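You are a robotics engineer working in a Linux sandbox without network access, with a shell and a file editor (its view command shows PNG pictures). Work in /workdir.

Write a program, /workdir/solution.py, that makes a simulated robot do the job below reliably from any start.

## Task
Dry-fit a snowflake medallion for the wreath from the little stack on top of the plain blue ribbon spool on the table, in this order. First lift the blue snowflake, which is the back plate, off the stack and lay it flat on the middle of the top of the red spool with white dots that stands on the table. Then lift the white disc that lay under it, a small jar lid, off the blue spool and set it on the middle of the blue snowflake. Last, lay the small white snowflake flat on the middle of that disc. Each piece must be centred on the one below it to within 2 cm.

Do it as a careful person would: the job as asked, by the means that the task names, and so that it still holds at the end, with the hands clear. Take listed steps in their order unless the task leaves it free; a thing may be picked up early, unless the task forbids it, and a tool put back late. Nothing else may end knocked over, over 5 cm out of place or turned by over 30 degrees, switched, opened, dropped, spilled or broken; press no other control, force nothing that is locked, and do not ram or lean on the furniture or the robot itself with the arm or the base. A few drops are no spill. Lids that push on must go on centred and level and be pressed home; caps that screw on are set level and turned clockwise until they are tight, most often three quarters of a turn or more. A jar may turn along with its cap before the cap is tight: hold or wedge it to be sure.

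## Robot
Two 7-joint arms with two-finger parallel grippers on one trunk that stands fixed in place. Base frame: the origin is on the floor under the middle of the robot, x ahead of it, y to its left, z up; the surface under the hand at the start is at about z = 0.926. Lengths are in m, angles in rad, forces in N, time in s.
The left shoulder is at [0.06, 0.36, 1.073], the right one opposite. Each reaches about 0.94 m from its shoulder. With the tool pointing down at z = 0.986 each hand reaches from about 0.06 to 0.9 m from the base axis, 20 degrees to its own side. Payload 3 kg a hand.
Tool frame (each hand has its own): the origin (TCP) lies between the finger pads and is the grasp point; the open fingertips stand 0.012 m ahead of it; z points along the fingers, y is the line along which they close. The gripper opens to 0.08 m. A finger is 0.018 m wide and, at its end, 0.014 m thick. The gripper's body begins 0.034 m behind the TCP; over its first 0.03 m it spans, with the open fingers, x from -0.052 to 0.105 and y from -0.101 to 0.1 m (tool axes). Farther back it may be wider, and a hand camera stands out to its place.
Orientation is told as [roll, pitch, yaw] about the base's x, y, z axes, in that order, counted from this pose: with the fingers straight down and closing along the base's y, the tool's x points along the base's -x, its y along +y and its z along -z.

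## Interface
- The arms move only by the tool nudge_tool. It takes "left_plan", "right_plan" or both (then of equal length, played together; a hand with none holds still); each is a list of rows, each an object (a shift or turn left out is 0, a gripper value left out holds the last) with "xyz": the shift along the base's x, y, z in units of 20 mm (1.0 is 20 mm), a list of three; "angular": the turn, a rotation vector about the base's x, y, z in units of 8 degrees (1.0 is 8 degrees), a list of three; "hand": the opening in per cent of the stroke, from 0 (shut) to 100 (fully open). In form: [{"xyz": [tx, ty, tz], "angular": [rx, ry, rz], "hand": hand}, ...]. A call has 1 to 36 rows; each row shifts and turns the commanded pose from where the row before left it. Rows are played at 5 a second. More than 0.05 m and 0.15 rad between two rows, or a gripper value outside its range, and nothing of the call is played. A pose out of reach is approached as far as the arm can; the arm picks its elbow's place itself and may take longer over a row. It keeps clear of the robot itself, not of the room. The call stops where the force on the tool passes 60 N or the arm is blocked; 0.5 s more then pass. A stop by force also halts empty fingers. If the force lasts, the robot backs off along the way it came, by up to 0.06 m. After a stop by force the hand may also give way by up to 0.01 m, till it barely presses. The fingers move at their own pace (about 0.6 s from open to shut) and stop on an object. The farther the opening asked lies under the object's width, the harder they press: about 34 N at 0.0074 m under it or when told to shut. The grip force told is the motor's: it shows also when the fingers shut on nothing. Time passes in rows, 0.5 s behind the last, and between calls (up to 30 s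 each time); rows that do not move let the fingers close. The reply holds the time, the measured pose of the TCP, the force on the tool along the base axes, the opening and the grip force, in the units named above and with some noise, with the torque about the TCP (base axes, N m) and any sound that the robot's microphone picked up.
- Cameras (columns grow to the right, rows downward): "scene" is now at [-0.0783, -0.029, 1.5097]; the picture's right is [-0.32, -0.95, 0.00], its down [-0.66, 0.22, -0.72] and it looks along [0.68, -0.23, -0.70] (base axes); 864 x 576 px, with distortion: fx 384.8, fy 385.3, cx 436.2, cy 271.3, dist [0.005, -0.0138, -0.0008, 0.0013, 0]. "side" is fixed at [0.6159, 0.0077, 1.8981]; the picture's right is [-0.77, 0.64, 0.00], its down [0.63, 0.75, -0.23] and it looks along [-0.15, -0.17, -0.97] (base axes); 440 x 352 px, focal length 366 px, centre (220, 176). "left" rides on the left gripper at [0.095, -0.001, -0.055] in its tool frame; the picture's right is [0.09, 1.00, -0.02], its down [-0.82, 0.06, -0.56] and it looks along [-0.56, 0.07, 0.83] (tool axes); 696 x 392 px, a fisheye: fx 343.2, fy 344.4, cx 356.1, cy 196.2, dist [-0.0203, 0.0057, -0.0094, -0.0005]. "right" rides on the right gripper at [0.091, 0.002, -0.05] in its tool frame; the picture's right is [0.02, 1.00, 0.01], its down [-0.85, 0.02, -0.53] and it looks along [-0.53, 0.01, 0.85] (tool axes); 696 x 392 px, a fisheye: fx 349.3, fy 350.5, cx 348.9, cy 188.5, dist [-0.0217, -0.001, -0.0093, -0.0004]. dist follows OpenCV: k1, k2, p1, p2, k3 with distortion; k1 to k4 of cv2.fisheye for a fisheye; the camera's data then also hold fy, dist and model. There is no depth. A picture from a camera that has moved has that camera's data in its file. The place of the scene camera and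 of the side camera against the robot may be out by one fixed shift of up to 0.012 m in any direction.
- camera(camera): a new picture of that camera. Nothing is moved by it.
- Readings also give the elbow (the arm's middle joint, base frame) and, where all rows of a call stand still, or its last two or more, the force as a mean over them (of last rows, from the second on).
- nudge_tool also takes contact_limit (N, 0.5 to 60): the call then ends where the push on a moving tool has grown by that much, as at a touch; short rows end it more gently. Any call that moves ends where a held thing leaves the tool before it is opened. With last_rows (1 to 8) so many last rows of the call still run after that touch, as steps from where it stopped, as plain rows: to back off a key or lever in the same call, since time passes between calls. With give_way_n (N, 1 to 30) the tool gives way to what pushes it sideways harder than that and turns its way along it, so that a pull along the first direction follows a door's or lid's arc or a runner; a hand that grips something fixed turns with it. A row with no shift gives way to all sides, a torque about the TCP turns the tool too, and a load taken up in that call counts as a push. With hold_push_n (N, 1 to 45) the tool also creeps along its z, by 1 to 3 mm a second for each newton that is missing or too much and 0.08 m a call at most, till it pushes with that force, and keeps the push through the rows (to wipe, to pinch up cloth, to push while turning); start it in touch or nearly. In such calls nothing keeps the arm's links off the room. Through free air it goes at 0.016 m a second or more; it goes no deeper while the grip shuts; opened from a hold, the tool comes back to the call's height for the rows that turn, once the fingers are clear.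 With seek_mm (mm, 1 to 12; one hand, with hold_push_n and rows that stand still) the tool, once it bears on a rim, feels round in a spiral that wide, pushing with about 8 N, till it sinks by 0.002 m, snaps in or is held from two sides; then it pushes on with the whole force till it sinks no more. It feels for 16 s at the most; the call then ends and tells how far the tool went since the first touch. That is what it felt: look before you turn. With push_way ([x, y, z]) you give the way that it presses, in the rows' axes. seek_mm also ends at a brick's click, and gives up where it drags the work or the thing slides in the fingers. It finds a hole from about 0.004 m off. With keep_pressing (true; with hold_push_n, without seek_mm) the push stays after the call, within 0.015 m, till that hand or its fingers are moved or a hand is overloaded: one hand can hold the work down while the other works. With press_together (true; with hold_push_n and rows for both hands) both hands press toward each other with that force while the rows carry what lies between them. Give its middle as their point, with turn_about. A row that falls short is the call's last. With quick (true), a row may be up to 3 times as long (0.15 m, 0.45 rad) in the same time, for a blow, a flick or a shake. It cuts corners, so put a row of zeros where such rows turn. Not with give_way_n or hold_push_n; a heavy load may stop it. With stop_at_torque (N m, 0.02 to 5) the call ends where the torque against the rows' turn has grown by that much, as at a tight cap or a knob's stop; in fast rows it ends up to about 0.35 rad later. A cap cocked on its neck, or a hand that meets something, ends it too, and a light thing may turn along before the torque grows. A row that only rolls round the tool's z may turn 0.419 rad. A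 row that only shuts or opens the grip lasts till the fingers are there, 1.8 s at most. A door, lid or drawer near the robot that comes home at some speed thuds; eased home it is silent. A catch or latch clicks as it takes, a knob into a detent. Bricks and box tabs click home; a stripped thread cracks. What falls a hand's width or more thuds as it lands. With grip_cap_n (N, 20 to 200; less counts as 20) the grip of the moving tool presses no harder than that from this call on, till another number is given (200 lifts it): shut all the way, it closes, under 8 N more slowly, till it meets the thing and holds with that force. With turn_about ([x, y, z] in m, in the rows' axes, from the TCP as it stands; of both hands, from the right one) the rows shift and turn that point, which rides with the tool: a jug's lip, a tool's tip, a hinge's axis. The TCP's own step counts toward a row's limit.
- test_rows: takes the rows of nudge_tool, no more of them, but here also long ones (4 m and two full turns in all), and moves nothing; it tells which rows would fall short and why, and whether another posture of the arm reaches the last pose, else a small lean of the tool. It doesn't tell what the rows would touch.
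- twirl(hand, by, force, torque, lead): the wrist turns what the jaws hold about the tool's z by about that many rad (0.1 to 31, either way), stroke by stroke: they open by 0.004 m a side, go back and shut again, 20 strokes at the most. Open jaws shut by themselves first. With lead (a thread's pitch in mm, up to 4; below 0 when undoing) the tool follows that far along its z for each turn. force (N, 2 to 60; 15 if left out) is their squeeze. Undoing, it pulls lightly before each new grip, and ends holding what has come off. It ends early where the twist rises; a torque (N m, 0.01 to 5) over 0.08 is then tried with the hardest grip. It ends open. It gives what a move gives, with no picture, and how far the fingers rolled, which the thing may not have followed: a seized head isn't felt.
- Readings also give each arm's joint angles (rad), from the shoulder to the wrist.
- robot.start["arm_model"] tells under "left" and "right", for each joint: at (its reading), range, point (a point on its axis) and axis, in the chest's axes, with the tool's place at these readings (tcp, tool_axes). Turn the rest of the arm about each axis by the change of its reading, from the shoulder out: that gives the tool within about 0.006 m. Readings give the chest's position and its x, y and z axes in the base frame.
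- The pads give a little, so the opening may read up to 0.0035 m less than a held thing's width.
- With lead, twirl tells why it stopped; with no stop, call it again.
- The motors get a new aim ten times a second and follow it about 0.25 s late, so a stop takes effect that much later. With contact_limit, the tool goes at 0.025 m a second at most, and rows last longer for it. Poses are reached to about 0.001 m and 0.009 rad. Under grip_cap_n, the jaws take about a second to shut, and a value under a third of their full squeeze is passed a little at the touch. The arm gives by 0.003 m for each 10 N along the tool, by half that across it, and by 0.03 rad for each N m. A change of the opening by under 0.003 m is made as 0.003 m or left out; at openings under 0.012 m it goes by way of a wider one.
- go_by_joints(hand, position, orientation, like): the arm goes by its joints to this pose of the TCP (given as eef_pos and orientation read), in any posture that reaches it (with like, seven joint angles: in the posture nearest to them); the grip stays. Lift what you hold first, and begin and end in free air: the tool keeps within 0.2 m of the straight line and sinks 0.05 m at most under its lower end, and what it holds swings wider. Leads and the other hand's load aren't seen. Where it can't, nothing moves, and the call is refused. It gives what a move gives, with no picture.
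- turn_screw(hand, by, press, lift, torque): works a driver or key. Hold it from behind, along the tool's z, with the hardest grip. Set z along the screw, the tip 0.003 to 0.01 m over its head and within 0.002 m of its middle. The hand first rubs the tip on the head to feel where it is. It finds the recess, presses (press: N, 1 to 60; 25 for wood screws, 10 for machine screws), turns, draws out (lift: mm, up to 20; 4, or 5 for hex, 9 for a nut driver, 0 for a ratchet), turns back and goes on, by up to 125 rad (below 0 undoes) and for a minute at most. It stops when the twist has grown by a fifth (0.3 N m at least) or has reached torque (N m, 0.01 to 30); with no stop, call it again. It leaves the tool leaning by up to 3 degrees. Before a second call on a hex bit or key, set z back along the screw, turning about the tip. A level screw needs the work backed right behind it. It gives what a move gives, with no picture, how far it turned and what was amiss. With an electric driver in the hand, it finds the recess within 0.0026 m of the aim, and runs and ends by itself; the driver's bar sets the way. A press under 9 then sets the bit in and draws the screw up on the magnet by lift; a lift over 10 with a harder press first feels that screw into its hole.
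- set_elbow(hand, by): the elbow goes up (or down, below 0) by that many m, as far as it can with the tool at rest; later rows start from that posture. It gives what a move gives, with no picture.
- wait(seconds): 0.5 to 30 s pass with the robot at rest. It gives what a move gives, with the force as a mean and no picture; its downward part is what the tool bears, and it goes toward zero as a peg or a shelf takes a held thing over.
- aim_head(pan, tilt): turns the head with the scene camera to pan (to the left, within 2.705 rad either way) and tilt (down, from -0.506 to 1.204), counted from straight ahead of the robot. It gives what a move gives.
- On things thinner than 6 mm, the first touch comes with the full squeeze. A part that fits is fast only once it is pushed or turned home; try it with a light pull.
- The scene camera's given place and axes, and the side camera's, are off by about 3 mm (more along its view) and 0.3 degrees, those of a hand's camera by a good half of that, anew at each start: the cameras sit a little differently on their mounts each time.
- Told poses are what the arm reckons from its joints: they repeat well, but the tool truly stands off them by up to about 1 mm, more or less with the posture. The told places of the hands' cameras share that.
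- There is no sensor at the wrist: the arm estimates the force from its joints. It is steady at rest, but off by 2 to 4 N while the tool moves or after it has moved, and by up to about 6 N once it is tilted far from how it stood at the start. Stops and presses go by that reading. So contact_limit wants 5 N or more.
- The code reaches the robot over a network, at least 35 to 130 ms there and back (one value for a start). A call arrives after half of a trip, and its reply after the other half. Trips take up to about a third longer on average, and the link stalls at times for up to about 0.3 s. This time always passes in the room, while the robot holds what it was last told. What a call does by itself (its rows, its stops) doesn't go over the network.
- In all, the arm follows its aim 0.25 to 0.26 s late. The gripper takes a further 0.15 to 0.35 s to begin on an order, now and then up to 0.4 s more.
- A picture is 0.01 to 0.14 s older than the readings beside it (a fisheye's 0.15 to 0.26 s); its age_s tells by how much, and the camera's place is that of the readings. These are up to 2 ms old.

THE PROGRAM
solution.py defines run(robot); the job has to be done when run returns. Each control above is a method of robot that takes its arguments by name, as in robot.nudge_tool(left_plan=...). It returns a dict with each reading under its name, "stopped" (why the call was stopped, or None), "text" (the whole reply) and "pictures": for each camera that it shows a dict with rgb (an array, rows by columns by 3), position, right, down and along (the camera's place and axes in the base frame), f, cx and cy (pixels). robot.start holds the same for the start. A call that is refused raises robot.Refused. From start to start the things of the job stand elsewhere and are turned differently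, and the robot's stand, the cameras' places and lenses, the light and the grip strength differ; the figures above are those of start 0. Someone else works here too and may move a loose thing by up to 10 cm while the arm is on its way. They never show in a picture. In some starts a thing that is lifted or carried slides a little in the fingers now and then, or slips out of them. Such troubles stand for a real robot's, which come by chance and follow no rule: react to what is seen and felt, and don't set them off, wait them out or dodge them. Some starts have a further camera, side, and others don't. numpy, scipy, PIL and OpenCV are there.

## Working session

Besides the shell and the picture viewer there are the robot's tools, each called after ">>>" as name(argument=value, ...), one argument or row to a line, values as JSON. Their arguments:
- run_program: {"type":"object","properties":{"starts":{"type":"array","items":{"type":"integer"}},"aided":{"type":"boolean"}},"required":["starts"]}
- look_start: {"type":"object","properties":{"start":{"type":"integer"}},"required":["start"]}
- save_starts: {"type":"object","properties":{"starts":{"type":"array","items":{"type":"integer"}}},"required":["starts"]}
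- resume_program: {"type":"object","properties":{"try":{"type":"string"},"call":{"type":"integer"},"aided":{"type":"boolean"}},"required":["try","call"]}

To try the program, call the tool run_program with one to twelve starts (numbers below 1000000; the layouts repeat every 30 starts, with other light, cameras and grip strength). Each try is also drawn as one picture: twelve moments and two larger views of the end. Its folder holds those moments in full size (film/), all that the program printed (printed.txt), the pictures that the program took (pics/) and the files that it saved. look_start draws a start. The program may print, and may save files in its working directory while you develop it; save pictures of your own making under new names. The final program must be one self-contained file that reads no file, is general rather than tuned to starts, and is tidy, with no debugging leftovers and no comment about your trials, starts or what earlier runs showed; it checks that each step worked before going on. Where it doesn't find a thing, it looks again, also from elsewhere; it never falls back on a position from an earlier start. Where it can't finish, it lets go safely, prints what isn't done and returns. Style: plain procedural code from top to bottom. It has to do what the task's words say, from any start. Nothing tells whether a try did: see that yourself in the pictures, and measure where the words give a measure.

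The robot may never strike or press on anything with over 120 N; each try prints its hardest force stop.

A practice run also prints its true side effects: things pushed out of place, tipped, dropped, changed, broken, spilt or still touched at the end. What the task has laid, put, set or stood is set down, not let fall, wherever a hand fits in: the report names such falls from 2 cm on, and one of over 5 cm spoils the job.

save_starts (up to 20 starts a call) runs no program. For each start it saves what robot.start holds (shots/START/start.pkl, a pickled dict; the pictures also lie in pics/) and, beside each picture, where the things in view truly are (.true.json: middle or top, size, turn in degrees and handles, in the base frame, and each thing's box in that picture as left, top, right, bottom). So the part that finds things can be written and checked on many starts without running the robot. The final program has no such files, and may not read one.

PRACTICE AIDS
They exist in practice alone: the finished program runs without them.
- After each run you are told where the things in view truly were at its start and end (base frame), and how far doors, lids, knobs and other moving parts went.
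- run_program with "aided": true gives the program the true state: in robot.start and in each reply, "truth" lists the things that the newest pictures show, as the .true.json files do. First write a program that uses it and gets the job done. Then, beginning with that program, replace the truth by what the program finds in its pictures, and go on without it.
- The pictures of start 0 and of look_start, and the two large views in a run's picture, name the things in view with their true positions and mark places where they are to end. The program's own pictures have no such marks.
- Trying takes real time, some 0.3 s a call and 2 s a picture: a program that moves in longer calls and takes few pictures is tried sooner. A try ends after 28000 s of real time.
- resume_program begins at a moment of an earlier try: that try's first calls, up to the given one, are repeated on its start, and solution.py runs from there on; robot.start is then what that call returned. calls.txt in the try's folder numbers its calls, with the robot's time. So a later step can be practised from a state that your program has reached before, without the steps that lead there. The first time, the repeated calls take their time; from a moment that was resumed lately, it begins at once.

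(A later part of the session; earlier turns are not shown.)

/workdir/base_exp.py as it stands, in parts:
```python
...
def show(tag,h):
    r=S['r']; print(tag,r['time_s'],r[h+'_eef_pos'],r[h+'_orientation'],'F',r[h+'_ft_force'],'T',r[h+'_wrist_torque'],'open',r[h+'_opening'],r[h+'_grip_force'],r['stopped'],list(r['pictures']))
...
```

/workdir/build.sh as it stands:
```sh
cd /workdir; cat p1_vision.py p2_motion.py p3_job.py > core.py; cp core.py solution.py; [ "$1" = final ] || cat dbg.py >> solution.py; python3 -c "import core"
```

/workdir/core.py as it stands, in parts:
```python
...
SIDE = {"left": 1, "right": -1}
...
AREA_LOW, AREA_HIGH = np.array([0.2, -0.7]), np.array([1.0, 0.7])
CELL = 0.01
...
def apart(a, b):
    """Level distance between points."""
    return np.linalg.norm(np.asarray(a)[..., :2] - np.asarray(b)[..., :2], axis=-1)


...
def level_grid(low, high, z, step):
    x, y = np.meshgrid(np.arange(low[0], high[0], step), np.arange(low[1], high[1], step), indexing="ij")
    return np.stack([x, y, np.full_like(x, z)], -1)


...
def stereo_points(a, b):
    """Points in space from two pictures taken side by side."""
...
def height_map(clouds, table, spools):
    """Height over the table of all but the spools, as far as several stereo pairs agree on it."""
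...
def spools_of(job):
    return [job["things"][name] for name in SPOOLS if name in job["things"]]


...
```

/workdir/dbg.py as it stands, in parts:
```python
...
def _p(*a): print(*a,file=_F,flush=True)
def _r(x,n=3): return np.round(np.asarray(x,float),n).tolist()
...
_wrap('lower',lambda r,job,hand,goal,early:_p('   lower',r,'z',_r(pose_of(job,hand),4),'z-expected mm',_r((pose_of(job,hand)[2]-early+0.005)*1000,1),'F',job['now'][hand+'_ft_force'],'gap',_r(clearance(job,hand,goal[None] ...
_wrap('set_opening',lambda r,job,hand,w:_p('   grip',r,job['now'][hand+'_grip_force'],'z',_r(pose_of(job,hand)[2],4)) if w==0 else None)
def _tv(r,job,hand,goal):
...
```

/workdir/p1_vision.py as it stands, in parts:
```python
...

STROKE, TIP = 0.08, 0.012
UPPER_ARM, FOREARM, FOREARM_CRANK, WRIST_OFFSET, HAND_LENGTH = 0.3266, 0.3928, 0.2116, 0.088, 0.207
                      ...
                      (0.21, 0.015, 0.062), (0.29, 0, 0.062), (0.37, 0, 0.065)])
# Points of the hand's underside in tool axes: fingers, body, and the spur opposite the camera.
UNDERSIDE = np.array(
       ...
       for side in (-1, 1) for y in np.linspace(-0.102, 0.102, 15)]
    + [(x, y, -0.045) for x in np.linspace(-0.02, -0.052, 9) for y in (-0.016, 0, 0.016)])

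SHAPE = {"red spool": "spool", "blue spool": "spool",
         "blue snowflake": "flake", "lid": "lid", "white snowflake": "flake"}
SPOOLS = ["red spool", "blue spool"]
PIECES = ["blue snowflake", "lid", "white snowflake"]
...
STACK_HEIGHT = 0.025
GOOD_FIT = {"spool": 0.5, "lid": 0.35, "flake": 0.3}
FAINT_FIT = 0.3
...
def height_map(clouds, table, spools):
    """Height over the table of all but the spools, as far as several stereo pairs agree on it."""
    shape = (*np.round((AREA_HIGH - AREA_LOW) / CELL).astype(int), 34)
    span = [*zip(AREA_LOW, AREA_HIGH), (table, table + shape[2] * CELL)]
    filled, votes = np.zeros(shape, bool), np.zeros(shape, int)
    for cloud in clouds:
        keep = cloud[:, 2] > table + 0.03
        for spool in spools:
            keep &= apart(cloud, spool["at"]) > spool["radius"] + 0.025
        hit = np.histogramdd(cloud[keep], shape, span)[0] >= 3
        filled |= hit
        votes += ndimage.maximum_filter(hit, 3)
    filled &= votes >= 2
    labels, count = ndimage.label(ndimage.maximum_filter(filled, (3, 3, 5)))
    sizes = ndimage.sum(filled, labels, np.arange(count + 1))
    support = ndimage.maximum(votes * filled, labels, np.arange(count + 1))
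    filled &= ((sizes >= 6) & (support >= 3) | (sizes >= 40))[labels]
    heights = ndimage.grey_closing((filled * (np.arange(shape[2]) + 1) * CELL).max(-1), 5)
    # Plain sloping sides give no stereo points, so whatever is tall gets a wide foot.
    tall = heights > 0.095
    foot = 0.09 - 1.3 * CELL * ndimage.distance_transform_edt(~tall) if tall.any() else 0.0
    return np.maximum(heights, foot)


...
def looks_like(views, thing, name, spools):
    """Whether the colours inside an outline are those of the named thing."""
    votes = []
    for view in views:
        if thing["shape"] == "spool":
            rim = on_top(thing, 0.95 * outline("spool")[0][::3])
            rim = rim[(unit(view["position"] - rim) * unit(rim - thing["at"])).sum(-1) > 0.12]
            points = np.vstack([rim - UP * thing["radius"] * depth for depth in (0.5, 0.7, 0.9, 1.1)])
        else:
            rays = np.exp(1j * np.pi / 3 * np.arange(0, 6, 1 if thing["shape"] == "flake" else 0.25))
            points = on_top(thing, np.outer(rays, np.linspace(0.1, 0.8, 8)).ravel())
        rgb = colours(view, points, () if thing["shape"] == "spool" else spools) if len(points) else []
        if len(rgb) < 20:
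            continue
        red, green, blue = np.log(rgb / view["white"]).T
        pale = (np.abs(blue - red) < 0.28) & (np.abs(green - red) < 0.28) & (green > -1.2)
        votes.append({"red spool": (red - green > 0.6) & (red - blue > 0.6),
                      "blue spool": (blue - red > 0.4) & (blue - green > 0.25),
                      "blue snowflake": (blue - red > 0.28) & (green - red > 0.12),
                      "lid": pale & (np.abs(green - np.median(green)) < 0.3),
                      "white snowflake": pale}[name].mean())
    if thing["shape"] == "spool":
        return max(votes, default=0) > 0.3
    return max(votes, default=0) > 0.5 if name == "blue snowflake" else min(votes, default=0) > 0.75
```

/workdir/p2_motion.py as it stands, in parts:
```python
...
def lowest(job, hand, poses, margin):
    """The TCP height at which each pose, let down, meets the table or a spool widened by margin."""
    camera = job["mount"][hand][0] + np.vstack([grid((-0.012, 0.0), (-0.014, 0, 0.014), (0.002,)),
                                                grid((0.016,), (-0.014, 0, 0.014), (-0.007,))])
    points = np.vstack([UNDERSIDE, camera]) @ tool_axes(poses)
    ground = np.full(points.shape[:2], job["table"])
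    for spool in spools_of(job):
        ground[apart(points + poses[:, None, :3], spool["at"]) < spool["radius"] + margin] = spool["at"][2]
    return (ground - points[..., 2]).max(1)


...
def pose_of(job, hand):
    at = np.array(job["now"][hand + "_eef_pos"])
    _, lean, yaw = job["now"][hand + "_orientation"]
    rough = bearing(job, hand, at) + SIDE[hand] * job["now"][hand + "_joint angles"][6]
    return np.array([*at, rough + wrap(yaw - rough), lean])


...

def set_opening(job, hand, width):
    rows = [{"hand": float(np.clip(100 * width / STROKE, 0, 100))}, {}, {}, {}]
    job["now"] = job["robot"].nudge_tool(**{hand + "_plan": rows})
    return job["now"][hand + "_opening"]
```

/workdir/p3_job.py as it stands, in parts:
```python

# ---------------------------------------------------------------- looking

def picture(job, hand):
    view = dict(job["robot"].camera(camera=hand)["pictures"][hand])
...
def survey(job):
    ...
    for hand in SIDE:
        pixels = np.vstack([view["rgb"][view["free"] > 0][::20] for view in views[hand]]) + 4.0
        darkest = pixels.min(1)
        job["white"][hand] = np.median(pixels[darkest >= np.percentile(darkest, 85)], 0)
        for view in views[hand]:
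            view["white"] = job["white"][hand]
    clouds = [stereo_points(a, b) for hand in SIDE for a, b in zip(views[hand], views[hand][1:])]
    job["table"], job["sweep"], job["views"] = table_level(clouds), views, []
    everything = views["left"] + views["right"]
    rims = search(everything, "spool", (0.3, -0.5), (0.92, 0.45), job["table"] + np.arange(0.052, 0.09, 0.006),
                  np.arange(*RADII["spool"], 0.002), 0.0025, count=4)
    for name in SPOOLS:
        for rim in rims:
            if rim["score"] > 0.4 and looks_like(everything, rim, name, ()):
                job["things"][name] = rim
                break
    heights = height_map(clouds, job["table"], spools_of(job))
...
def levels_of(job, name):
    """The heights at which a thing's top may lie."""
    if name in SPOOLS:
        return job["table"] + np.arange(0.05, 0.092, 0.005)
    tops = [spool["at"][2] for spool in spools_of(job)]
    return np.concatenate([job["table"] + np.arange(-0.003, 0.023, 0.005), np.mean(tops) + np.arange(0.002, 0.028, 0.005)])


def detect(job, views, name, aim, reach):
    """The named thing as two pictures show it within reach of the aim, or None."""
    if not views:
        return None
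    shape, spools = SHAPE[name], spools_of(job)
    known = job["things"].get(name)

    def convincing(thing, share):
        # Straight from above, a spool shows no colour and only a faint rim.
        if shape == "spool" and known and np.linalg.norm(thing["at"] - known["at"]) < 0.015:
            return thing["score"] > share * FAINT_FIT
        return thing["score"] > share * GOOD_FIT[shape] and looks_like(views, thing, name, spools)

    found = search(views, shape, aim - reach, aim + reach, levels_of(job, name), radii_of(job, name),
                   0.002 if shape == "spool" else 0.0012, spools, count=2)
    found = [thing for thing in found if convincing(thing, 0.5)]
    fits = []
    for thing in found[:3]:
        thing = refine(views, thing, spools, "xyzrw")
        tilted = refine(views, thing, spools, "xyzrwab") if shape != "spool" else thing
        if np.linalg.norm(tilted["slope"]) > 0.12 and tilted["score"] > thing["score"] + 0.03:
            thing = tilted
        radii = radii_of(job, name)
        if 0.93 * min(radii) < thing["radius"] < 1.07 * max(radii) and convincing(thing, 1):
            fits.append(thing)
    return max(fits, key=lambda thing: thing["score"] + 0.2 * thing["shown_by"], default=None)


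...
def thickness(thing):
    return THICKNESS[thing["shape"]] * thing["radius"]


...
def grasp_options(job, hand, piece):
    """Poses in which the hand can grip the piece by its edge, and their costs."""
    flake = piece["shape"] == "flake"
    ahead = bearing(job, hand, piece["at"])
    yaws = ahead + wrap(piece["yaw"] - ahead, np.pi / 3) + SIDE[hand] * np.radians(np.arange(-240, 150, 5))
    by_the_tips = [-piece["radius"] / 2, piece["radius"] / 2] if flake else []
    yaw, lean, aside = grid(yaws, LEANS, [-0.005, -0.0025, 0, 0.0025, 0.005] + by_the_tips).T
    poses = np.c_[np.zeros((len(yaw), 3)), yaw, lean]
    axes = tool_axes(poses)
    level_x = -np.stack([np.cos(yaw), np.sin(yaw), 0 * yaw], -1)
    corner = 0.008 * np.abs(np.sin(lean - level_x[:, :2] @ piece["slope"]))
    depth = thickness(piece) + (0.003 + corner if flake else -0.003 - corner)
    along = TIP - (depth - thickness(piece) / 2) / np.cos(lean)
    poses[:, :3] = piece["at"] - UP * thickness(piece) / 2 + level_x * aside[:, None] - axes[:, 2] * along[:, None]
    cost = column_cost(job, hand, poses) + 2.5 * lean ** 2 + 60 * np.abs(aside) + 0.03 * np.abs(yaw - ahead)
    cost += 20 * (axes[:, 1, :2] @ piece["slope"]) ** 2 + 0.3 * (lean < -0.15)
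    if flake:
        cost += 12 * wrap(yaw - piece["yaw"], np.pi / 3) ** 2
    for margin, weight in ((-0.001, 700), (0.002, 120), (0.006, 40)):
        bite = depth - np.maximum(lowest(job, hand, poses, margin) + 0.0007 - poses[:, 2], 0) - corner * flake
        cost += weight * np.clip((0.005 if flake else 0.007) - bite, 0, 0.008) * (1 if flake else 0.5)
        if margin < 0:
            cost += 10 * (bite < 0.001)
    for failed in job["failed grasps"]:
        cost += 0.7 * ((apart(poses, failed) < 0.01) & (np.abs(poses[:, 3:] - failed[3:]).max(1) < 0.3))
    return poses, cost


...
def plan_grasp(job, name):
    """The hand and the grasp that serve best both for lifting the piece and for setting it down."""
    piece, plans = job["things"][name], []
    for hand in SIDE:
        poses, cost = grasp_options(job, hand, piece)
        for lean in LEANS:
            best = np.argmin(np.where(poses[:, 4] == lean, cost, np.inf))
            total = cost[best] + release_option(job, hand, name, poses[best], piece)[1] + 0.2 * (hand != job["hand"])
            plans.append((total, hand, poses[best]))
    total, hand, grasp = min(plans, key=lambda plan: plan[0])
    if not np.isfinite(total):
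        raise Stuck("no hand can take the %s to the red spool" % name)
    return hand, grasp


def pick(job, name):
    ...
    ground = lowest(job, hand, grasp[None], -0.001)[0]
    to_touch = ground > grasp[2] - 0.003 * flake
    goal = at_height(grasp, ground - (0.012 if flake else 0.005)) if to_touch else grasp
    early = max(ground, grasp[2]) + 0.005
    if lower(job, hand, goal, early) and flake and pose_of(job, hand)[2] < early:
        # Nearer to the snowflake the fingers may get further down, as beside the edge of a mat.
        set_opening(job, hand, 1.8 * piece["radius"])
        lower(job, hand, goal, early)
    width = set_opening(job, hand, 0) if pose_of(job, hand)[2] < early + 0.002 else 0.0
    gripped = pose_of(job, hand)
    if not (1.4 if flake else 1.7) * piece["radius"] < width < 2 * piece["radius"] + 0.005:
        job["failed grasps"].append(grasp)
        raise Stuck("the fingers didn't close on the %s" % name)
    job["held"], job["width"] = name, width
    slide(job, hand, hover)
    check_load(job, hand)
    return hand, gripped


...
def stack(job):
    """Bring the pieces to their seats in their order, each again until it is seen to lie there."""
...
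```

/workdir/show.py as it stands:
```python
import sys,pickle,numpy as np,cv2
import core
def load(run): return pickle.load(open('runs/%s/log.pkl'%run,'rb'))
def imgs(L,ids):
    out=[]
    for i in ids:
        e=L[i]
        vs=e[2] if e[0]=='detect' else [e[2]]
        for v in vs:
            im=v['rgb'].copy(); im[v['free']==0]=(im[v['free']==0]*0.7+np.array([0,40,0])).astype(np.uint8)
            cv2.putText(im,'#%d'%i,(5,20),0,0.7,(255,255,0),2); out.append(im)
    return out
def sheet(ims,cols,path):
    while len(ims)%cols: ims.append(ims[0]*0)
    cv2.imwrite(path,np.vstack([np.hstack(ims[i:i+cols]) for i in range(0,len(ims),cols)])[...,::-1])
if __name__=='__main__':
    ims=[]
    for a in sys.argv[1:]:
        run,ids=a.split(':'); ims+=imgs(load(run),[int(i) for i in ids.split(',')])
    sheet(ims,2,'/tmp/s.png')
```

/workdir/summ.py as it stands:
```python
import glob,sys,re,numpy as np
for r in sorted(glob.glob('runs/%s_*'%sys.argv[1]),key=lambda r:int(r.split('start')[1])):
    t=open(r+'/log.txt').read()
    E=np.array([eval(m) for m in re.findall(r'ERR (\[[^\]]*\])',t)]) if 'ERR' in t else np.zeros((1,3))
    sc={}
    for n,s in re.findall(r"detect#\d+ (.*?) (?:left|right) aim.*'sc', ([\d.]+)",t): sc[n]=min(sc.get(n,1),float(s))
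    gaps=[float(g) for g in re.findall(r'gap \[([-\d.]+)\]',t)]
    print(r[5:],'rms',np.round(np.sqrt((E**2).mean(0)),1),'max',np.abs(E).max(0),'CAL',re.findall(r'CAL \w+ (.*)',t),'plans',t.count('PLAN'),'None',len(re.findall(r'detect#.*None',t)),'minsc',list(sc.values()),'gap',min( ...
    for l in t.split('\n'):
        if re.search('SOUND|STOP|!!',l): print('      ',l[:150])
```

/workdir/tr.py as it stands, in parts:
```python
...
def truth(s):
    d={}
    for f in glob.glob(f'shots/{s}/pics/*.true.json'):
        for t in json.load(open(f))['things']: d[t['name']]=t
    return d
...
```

>>> resume_program(
  try="012_start6",
  call=91,
)

```text
start 6: the program ran to its end; ended at 246 s after 42 calls; force stops 0; side effects: snowflake is still touched; picture: runs/014_start6/film.png
truly, at the start (base frame, m): blue snowflake ornament middle [0.665, 0.092, 0.918], turned -90.0 degrees; spare dotted ribbon spool middle [0.655, -0.187, 0.872], turned -177.0 degrees; white jar lid middle [0.665, 0.092, 0.911], turned -90.0 degrees; white snowflake ornament middle [0.36, -0.098, 0.839], turned -152.0 degrees; funnel middle [0.482, -0.367, 0.898], turned -111.0 degrees; red hat mesh square middle [0.716, -0.384, 0.863], its own corners [[0.587, -0.347, 0.898], [0.592, -0.425, 0.913], [0.844, -0.417, 0.915], [0.84, -0.333, 0.899]], 54% lying open; spare plain ribbon spool middle [0.665, 0.092, 0.872], turned -90.0 degrees; mesh petal middle [0.9, -0.086, 0.863], its own corners [[0.902, -0.01, 0.858], [0.889, -0.158, 0.867], [0.899, -0.159, 0.873], [0.909, -0.011, 0.858]], 61% lying open; mesh square middle [0.756, -0.553, 0.863], its own corners [[0.625, -0.525, 0.898], [0.635, -0.602, 0.913], [0.886, -0.577, 0.915], [0.876, -0.493, 0.899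]], 54% lying open; mesh petal middle [0.929, -0.132, 0.865], its own corners [[0.919, -0.072, 0.868], [0.927, -0.206, 0.867], [0.94, -0.205, 0.873], [0.932, -0.071, 0.874]], 62% lying open; wire clip jaw middle [0.772, 0.461, 0.847], turned to -0.0 degrees (shut 0.0, open 30.0); wire clip middle [0.779, 0.462, 0.851], turned -104.0 degrees; mesh petal middle [0.968, -0.176, 0.853], its own corners [[0.944, -0.114, 0.859], [0.981, -0.256, 0.855], [0.994, -0.252, 0.858], [0.957, -0.111, 0.863]], 66% lying open; left mouse button middle [0.731, 0.533, 0.861], slid to -0.0 (shut 0.0, open 0.001)
truly, at the end (base frame, m): blue snowflake ornament middle [0.655, -0.187, 0.907], turned -89.0 degrees; spare dotted ribbon spool middle [0.655, -0.187, 0.872], turned -177.0 degrees; white jar lid middle [0.655, -0.188, 0.915], turned -92.0 degrees; white snowflake ornament middle [0.357, -0.101, 0.839], turned -152.0 degrees; funnel middle [0.482, -0.367, 0.898], turned -111.0 degrees; spare plain ribbon spool middle [0.665, 0.092, 0.872], turned -90.0 degrees
truly, parts that move: wire clip jaw turns from 0 (shut) to 30 (open) degrees: -0 at the start, -0 to -0 on the way, -0 at the end; left mouse button slides from 0 (shut) to 1 (open) mm: -0 at the start, -0 to -0 on the way, -0 at the end
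steps 851.5 -0.8 closed 851.9 0.0516 29.6 [0.2, -0.2, 0.8] 3.9 
cap 851.3 -0.4 closed 851.3 0.0519 23.4 [-0.7, 0.8, -1.2] 2.4 
up3 851.5 0.1 raised 851.5 closed 851.5 0.0519 31.7 [-1.3, 0.2, -0.7] 2.1 
up5 851.0 0.3 raised 851.0 closed 851.0 0.0519 31.0 [-0.6, 0.0, -0.1] 1.6 
up3steps 851.3 -0.8 raised 851.4 closed 851.3 0.0522 30.3 [0.9, 0.3, -0.6] 4.2 
fast 851.3 -0.2 closed 851.3 0.0522 31.4 [0.3, 0.8, -0.8] 1.8 
steps 851.2 1.0 closed 851.1 0.0525 30.6 [0.7, 0.8, 0.5] 3.9 
cap 851.4 0.5 closed 851.4 0.0525 23.8 [-0.1, 0.8, -0.4] 2.0 
up3 851.4 1.2 raised 851.4 closed 851.4 0.0528 30.8 [1.2, 0.8, 0.4] 2.1 
up5 851.4 0.2 raised 851.5 closed 851.4 0.0525 31.3 [-0.2, 1.7, -0.1] 1.8 
up3steps 851.2 -0.5 raised 851.2 closed 851.2 0.0528 30.8 [-1.5, -0.6, -0.8] 4.0 
fast 851.3 0.2 closed 851.3 0.0531 30.9 [-0.6, 0.8, -0.7] 2.1
```

```bash
cd /workdir && cat > t5.py <<'EOF'
import glob,sys
from core import *
import core,show,tr
tiles=[]
for r in sys.argv[1:]:
    L=show.load(r); _,sweep,table,T=L[0]; J=L[1][5]; T=dict(L[-1][-1]) or tr.truth(int(r.split('start')[1]))
    clouds=[stereo_points(a,b) for h in SIDE for a,b in zip(sweep[h],sweep[h][1:])]
    H=height_map(clouds,table,spools_of(J)); H[H<=0.03]=0
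    P=np.vstack(clouds)
    for n,t in T.items():
        if not any(k in n for k in('roll','bottle','funnel')) or abs(t['centre'][1])>0.55 or t['centre'][0]>0.8: continue
        c=np.array(t['centre']); 
        im=np.full((320,300,3),255,np.uint8)
        cells=level_grid(AREA_LOW+0.005,AREA_HIGH,0,CELL)
        d=apart(cells,c)
        m=apart(P,c)<0.15
        for dd,z in zip(apart(P[m],c),P[m,2]-table): 
            if z>0.01: cv2.circle(im,(int(dd*2000),int(310-z*1000)),0,(160,160,160),-1)
        for dd,h in zip(d[d<0.15],H[d<0.15]): cv2.circle(im,(int(dd*2000),int(310-h*1000)),2,(0,0,255),-1)
        cv2.rectangle(im,(0,int(310-t['size'][2]*1000)),(int(t['size'][0]*1000),310),(255,0,0),1)
        cv2.putText(im,r[4:]+' '+n,(80,15),0,0.5,(0,0,0)); tiles.append(im[...,::-1])
        print(r,n,t['size'])
show.sheet(tiles,5,'/tmp/s.png')
EOF
python3 t5.py 012_start5 012_start9 012_start4 012_start6 012_start19 012_start20 012_start26 011_start12 011_start24 011_start3 011_start13
```

```text
012_start5 glue bottle [0.068, 0.043, 0.181]
012_start9 glue bottle [0.064, 0.041, 0.17]
012_start9 funnel [0.131, 0.112, 0.121]
012_start4 glue bottle [0.068, 0.043, 0.179]
012_start6 funnel [0.13, 0.111, 0.121]
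012_start19 glue bottle [0.07, 0.045, 0.193]
012_start20 white mesh roll [0.073, 0.073, 0.264]
012_start26 white mesh roll [0.075, 0.075, 0.254]
011_start12 glue bottle [0.062, 0.039, 0.164]
011_start12 funnel [0.12, 0.102, 0.115]
011_start24 red mesh roll [0.073, 0.073, 0.237]
011_start24 glue bottle [0.064, 0.041, 0.169]
011_start3 red mesh roll [0.081, 0.081, 0.254]
011_start3 glue bottle [0.063, 0.04, 0.166]
011_start13 white mesh roll [0.074, 0.074, 0.263]
```

View /tmp/s.png

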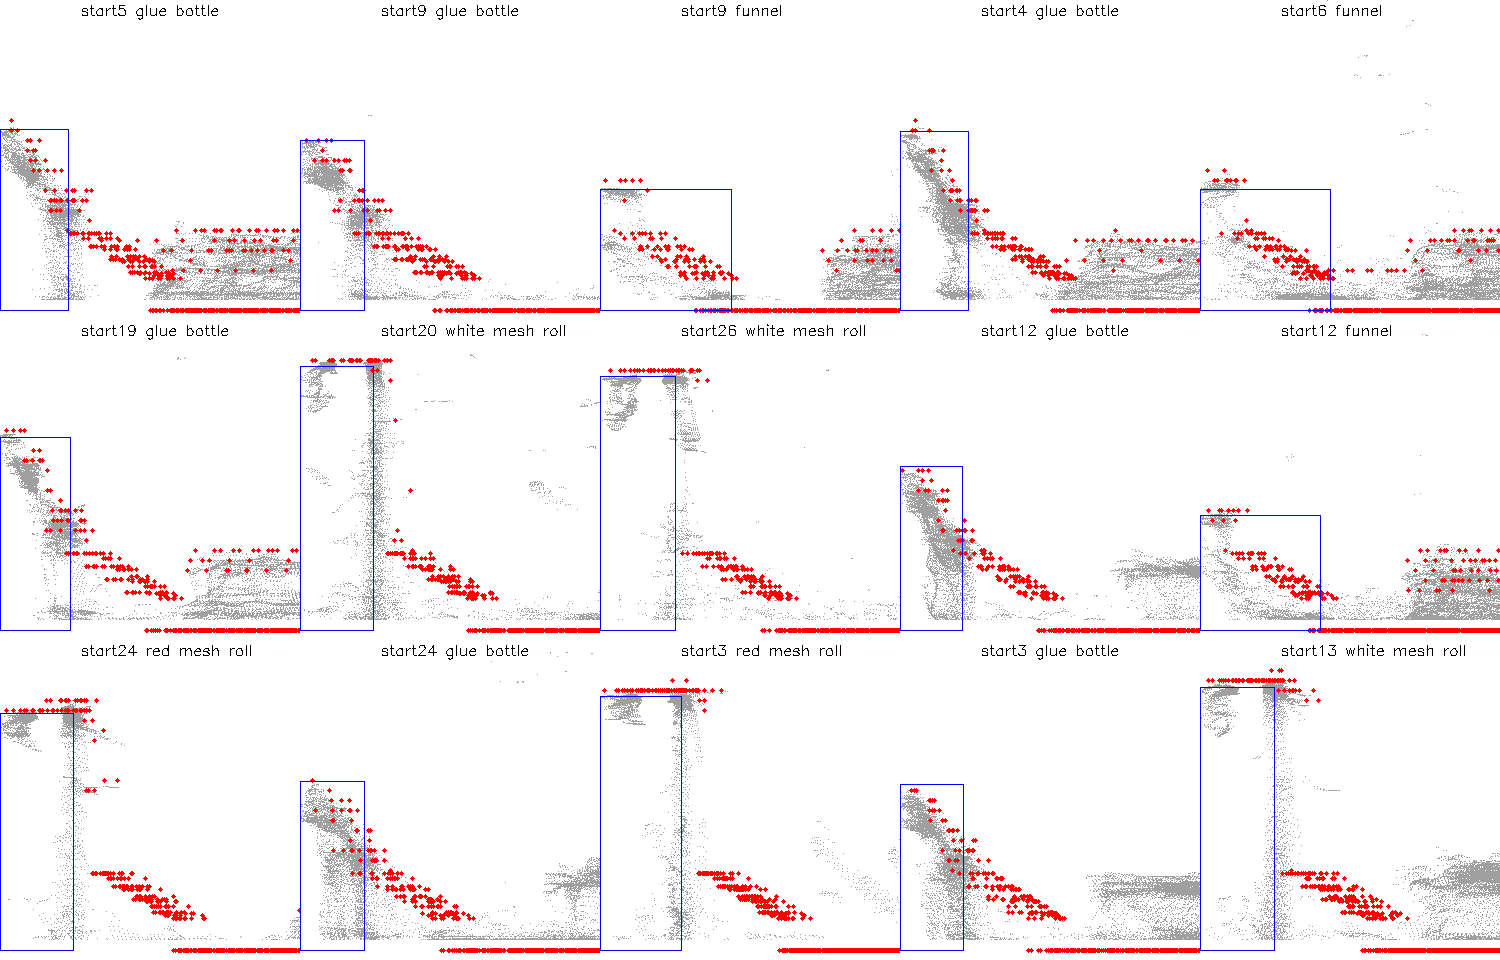

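```bash
cd /workdir && cat > ed.py <<'EOF'
class F:
    def __init__(s,p): s.p=p; s.s=open(p).read()
    def rep(s,a,b):
        assert s.s.count(a)==1,(a,s.s.count(a)); s.s=s.s.replace(a,b)
    def cut(s,a,b,new):
        i=s.s.index(a); j=s.s.index(b,i) if b else len(s.s); s.s=s.s[:i]+new+s.s[j:]
    def save(s): open(s.p,'w').write(s.s)
EOF
python3 - <<'EOF'
from ed import F
f=F('p1_vision.py')
f.cut("    tall = heights > 0.095\n","\n\n# ------",'''    labels, count = ndimage.label(heights > 0.095, np.ones((3, 3)))
    cells = np.stack(np.indices(heights.shape), -1)
    for middle in ndimage.center_of_mass(heights, labels, np.arange(count) + 1):
        heights = np.maximum(heights, 0.11 - 1.3 * CELL * apart(cells, middle))
    return heights
''')
f.rep('''# Points of the hand's underside in tool axes: fingers, body, and the spur opposite the camera.''','''# Points of the hand's underside in tool axes: fingers, body, the spur opposite the camera, and the wrist.''')
f.rep('''for y in (-0.016, 0, 0.016)])
''','''for y in (-0.016, 0, 0.016)]
    + [(-0.054, y, z) for y in (-0.016, 0.016) for z in (-0.06, -0.075, -0.09)]
    + [(r * np.cos(a), r * np.sin(a), z) for r, z in ((0.056, -0.1), (0.063, -0.115), (0.07, -0.13))
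       for a in np.arange(16) * np.pi / 8])
''')
f.rep('''"lid": 0.35, "flake": 0.3}''','''"lid": 0.55, "flake": 0.33}''')
f.rep('''    return max(votes, default=0) > 0.5 if name == "blue snowflake" else min(votes, default=0) > 0.75''',
'''    # Glare can turn the blue snowflake white in one picture.
    if name == "white snowflake" and looks_like(views, thing, "blue snowflake", spools):
        return False
    return max(votes, default=0) > 0.5''')
f.save()
f=F('p2_motion.py')
f.rep('''np.full(points.shape[:2], job["table"])''','''np.full(points.shape[:2], job["floor"])''')
f.cut("def set_opening(",None,'''def set_opening(job, hand, width, then=None):
    """Move the fingers, slowly if they close: fast ones can ride up on a thin edge. Tells whether they went on."""
    widths = [*np.arange(job["now"][hand + "_opening"] - 0.0032, width, -0.0032), width]
    rows = [{"hand": float(min(100 * w / STROKE, 100))} for w in widths + [width if then is None else then] * 3]
    job["now"] = job["robot"].nudge_tool(**{hand + "_plan": rows}, grip_cap_n=GRIP_FORCE)
    return not job["now"]["stopped"]
''')
f.save()
f=F('p1_vision.py')
f.rep("STROKE, TIP = 0.08, 0.012","STROKE, TIP, GRIP_FORCE = 0.08, 0.012, 35")
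f.save()
f=F('p3_job.py')
f.rep('''    everything = views["left"]''','''    job["floor"] = job["table"]
    everything = views["left"]''')
f.cut('''    tops = [spool["at"][2] for spool in spools_of(job)]''',"\n\ndef detect",'''    return np.arange(job["table"] - 0.005, job["things"]["red spool"]["at"][2] + STACK_HEIGHT + 0.003, 0.005)
''')
f.rep('''+ 60 * np.abs(aside) + 0.03 * np.abs(yaw - ahead)
''','''+ 0.03 * np.abs(yaw - ahead)
    cost += np.where(np.abs(aside) > 0.01, 7, 60 * np.abs(aside))
''')
f.rep('''    piece, plans = job["things"][name], []
''','''    piece, plans = job["things"][name], []
    underside = piece["at"][2] - thickness(piece)
    job["floor"] = underside if underside < job["table"] + 0.004 else job["table"]
''')
f.cut('''    width = set_opening(job, hand, 0) if''','''        job["failed grasps"].append''','''    gripped = pose_of(job, hand)
    least = (1.4 if flake else 1.7) * piece["radius"]
    closed = gripped[2] < early + 0.002 and set_opening(job, hand, least, then=0)
    width = job["now"][hand + "_opening"]
    if not (closed and least < width < 2 * piece["radius"] + 0.005):
''')
f.save()
f=F('dbg.py')
f.rep('''lambda r,job,hand,w:_p('   grip',r,job['now'][hand+'_grip_force'],'z',_r(pose_of(job,hand)[2],4)) if w==0 else None''','''lambda r,job,hand,w,then=None:_p('   grip',job['now'][hand+'_opening'],job['now'][hand+'_grip_force'],'z',_r(pose_of(job,hand)[2],4)) if then==0 else None''')
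f.save()
EOF
bash build.sh
```

```text
(no output)
```

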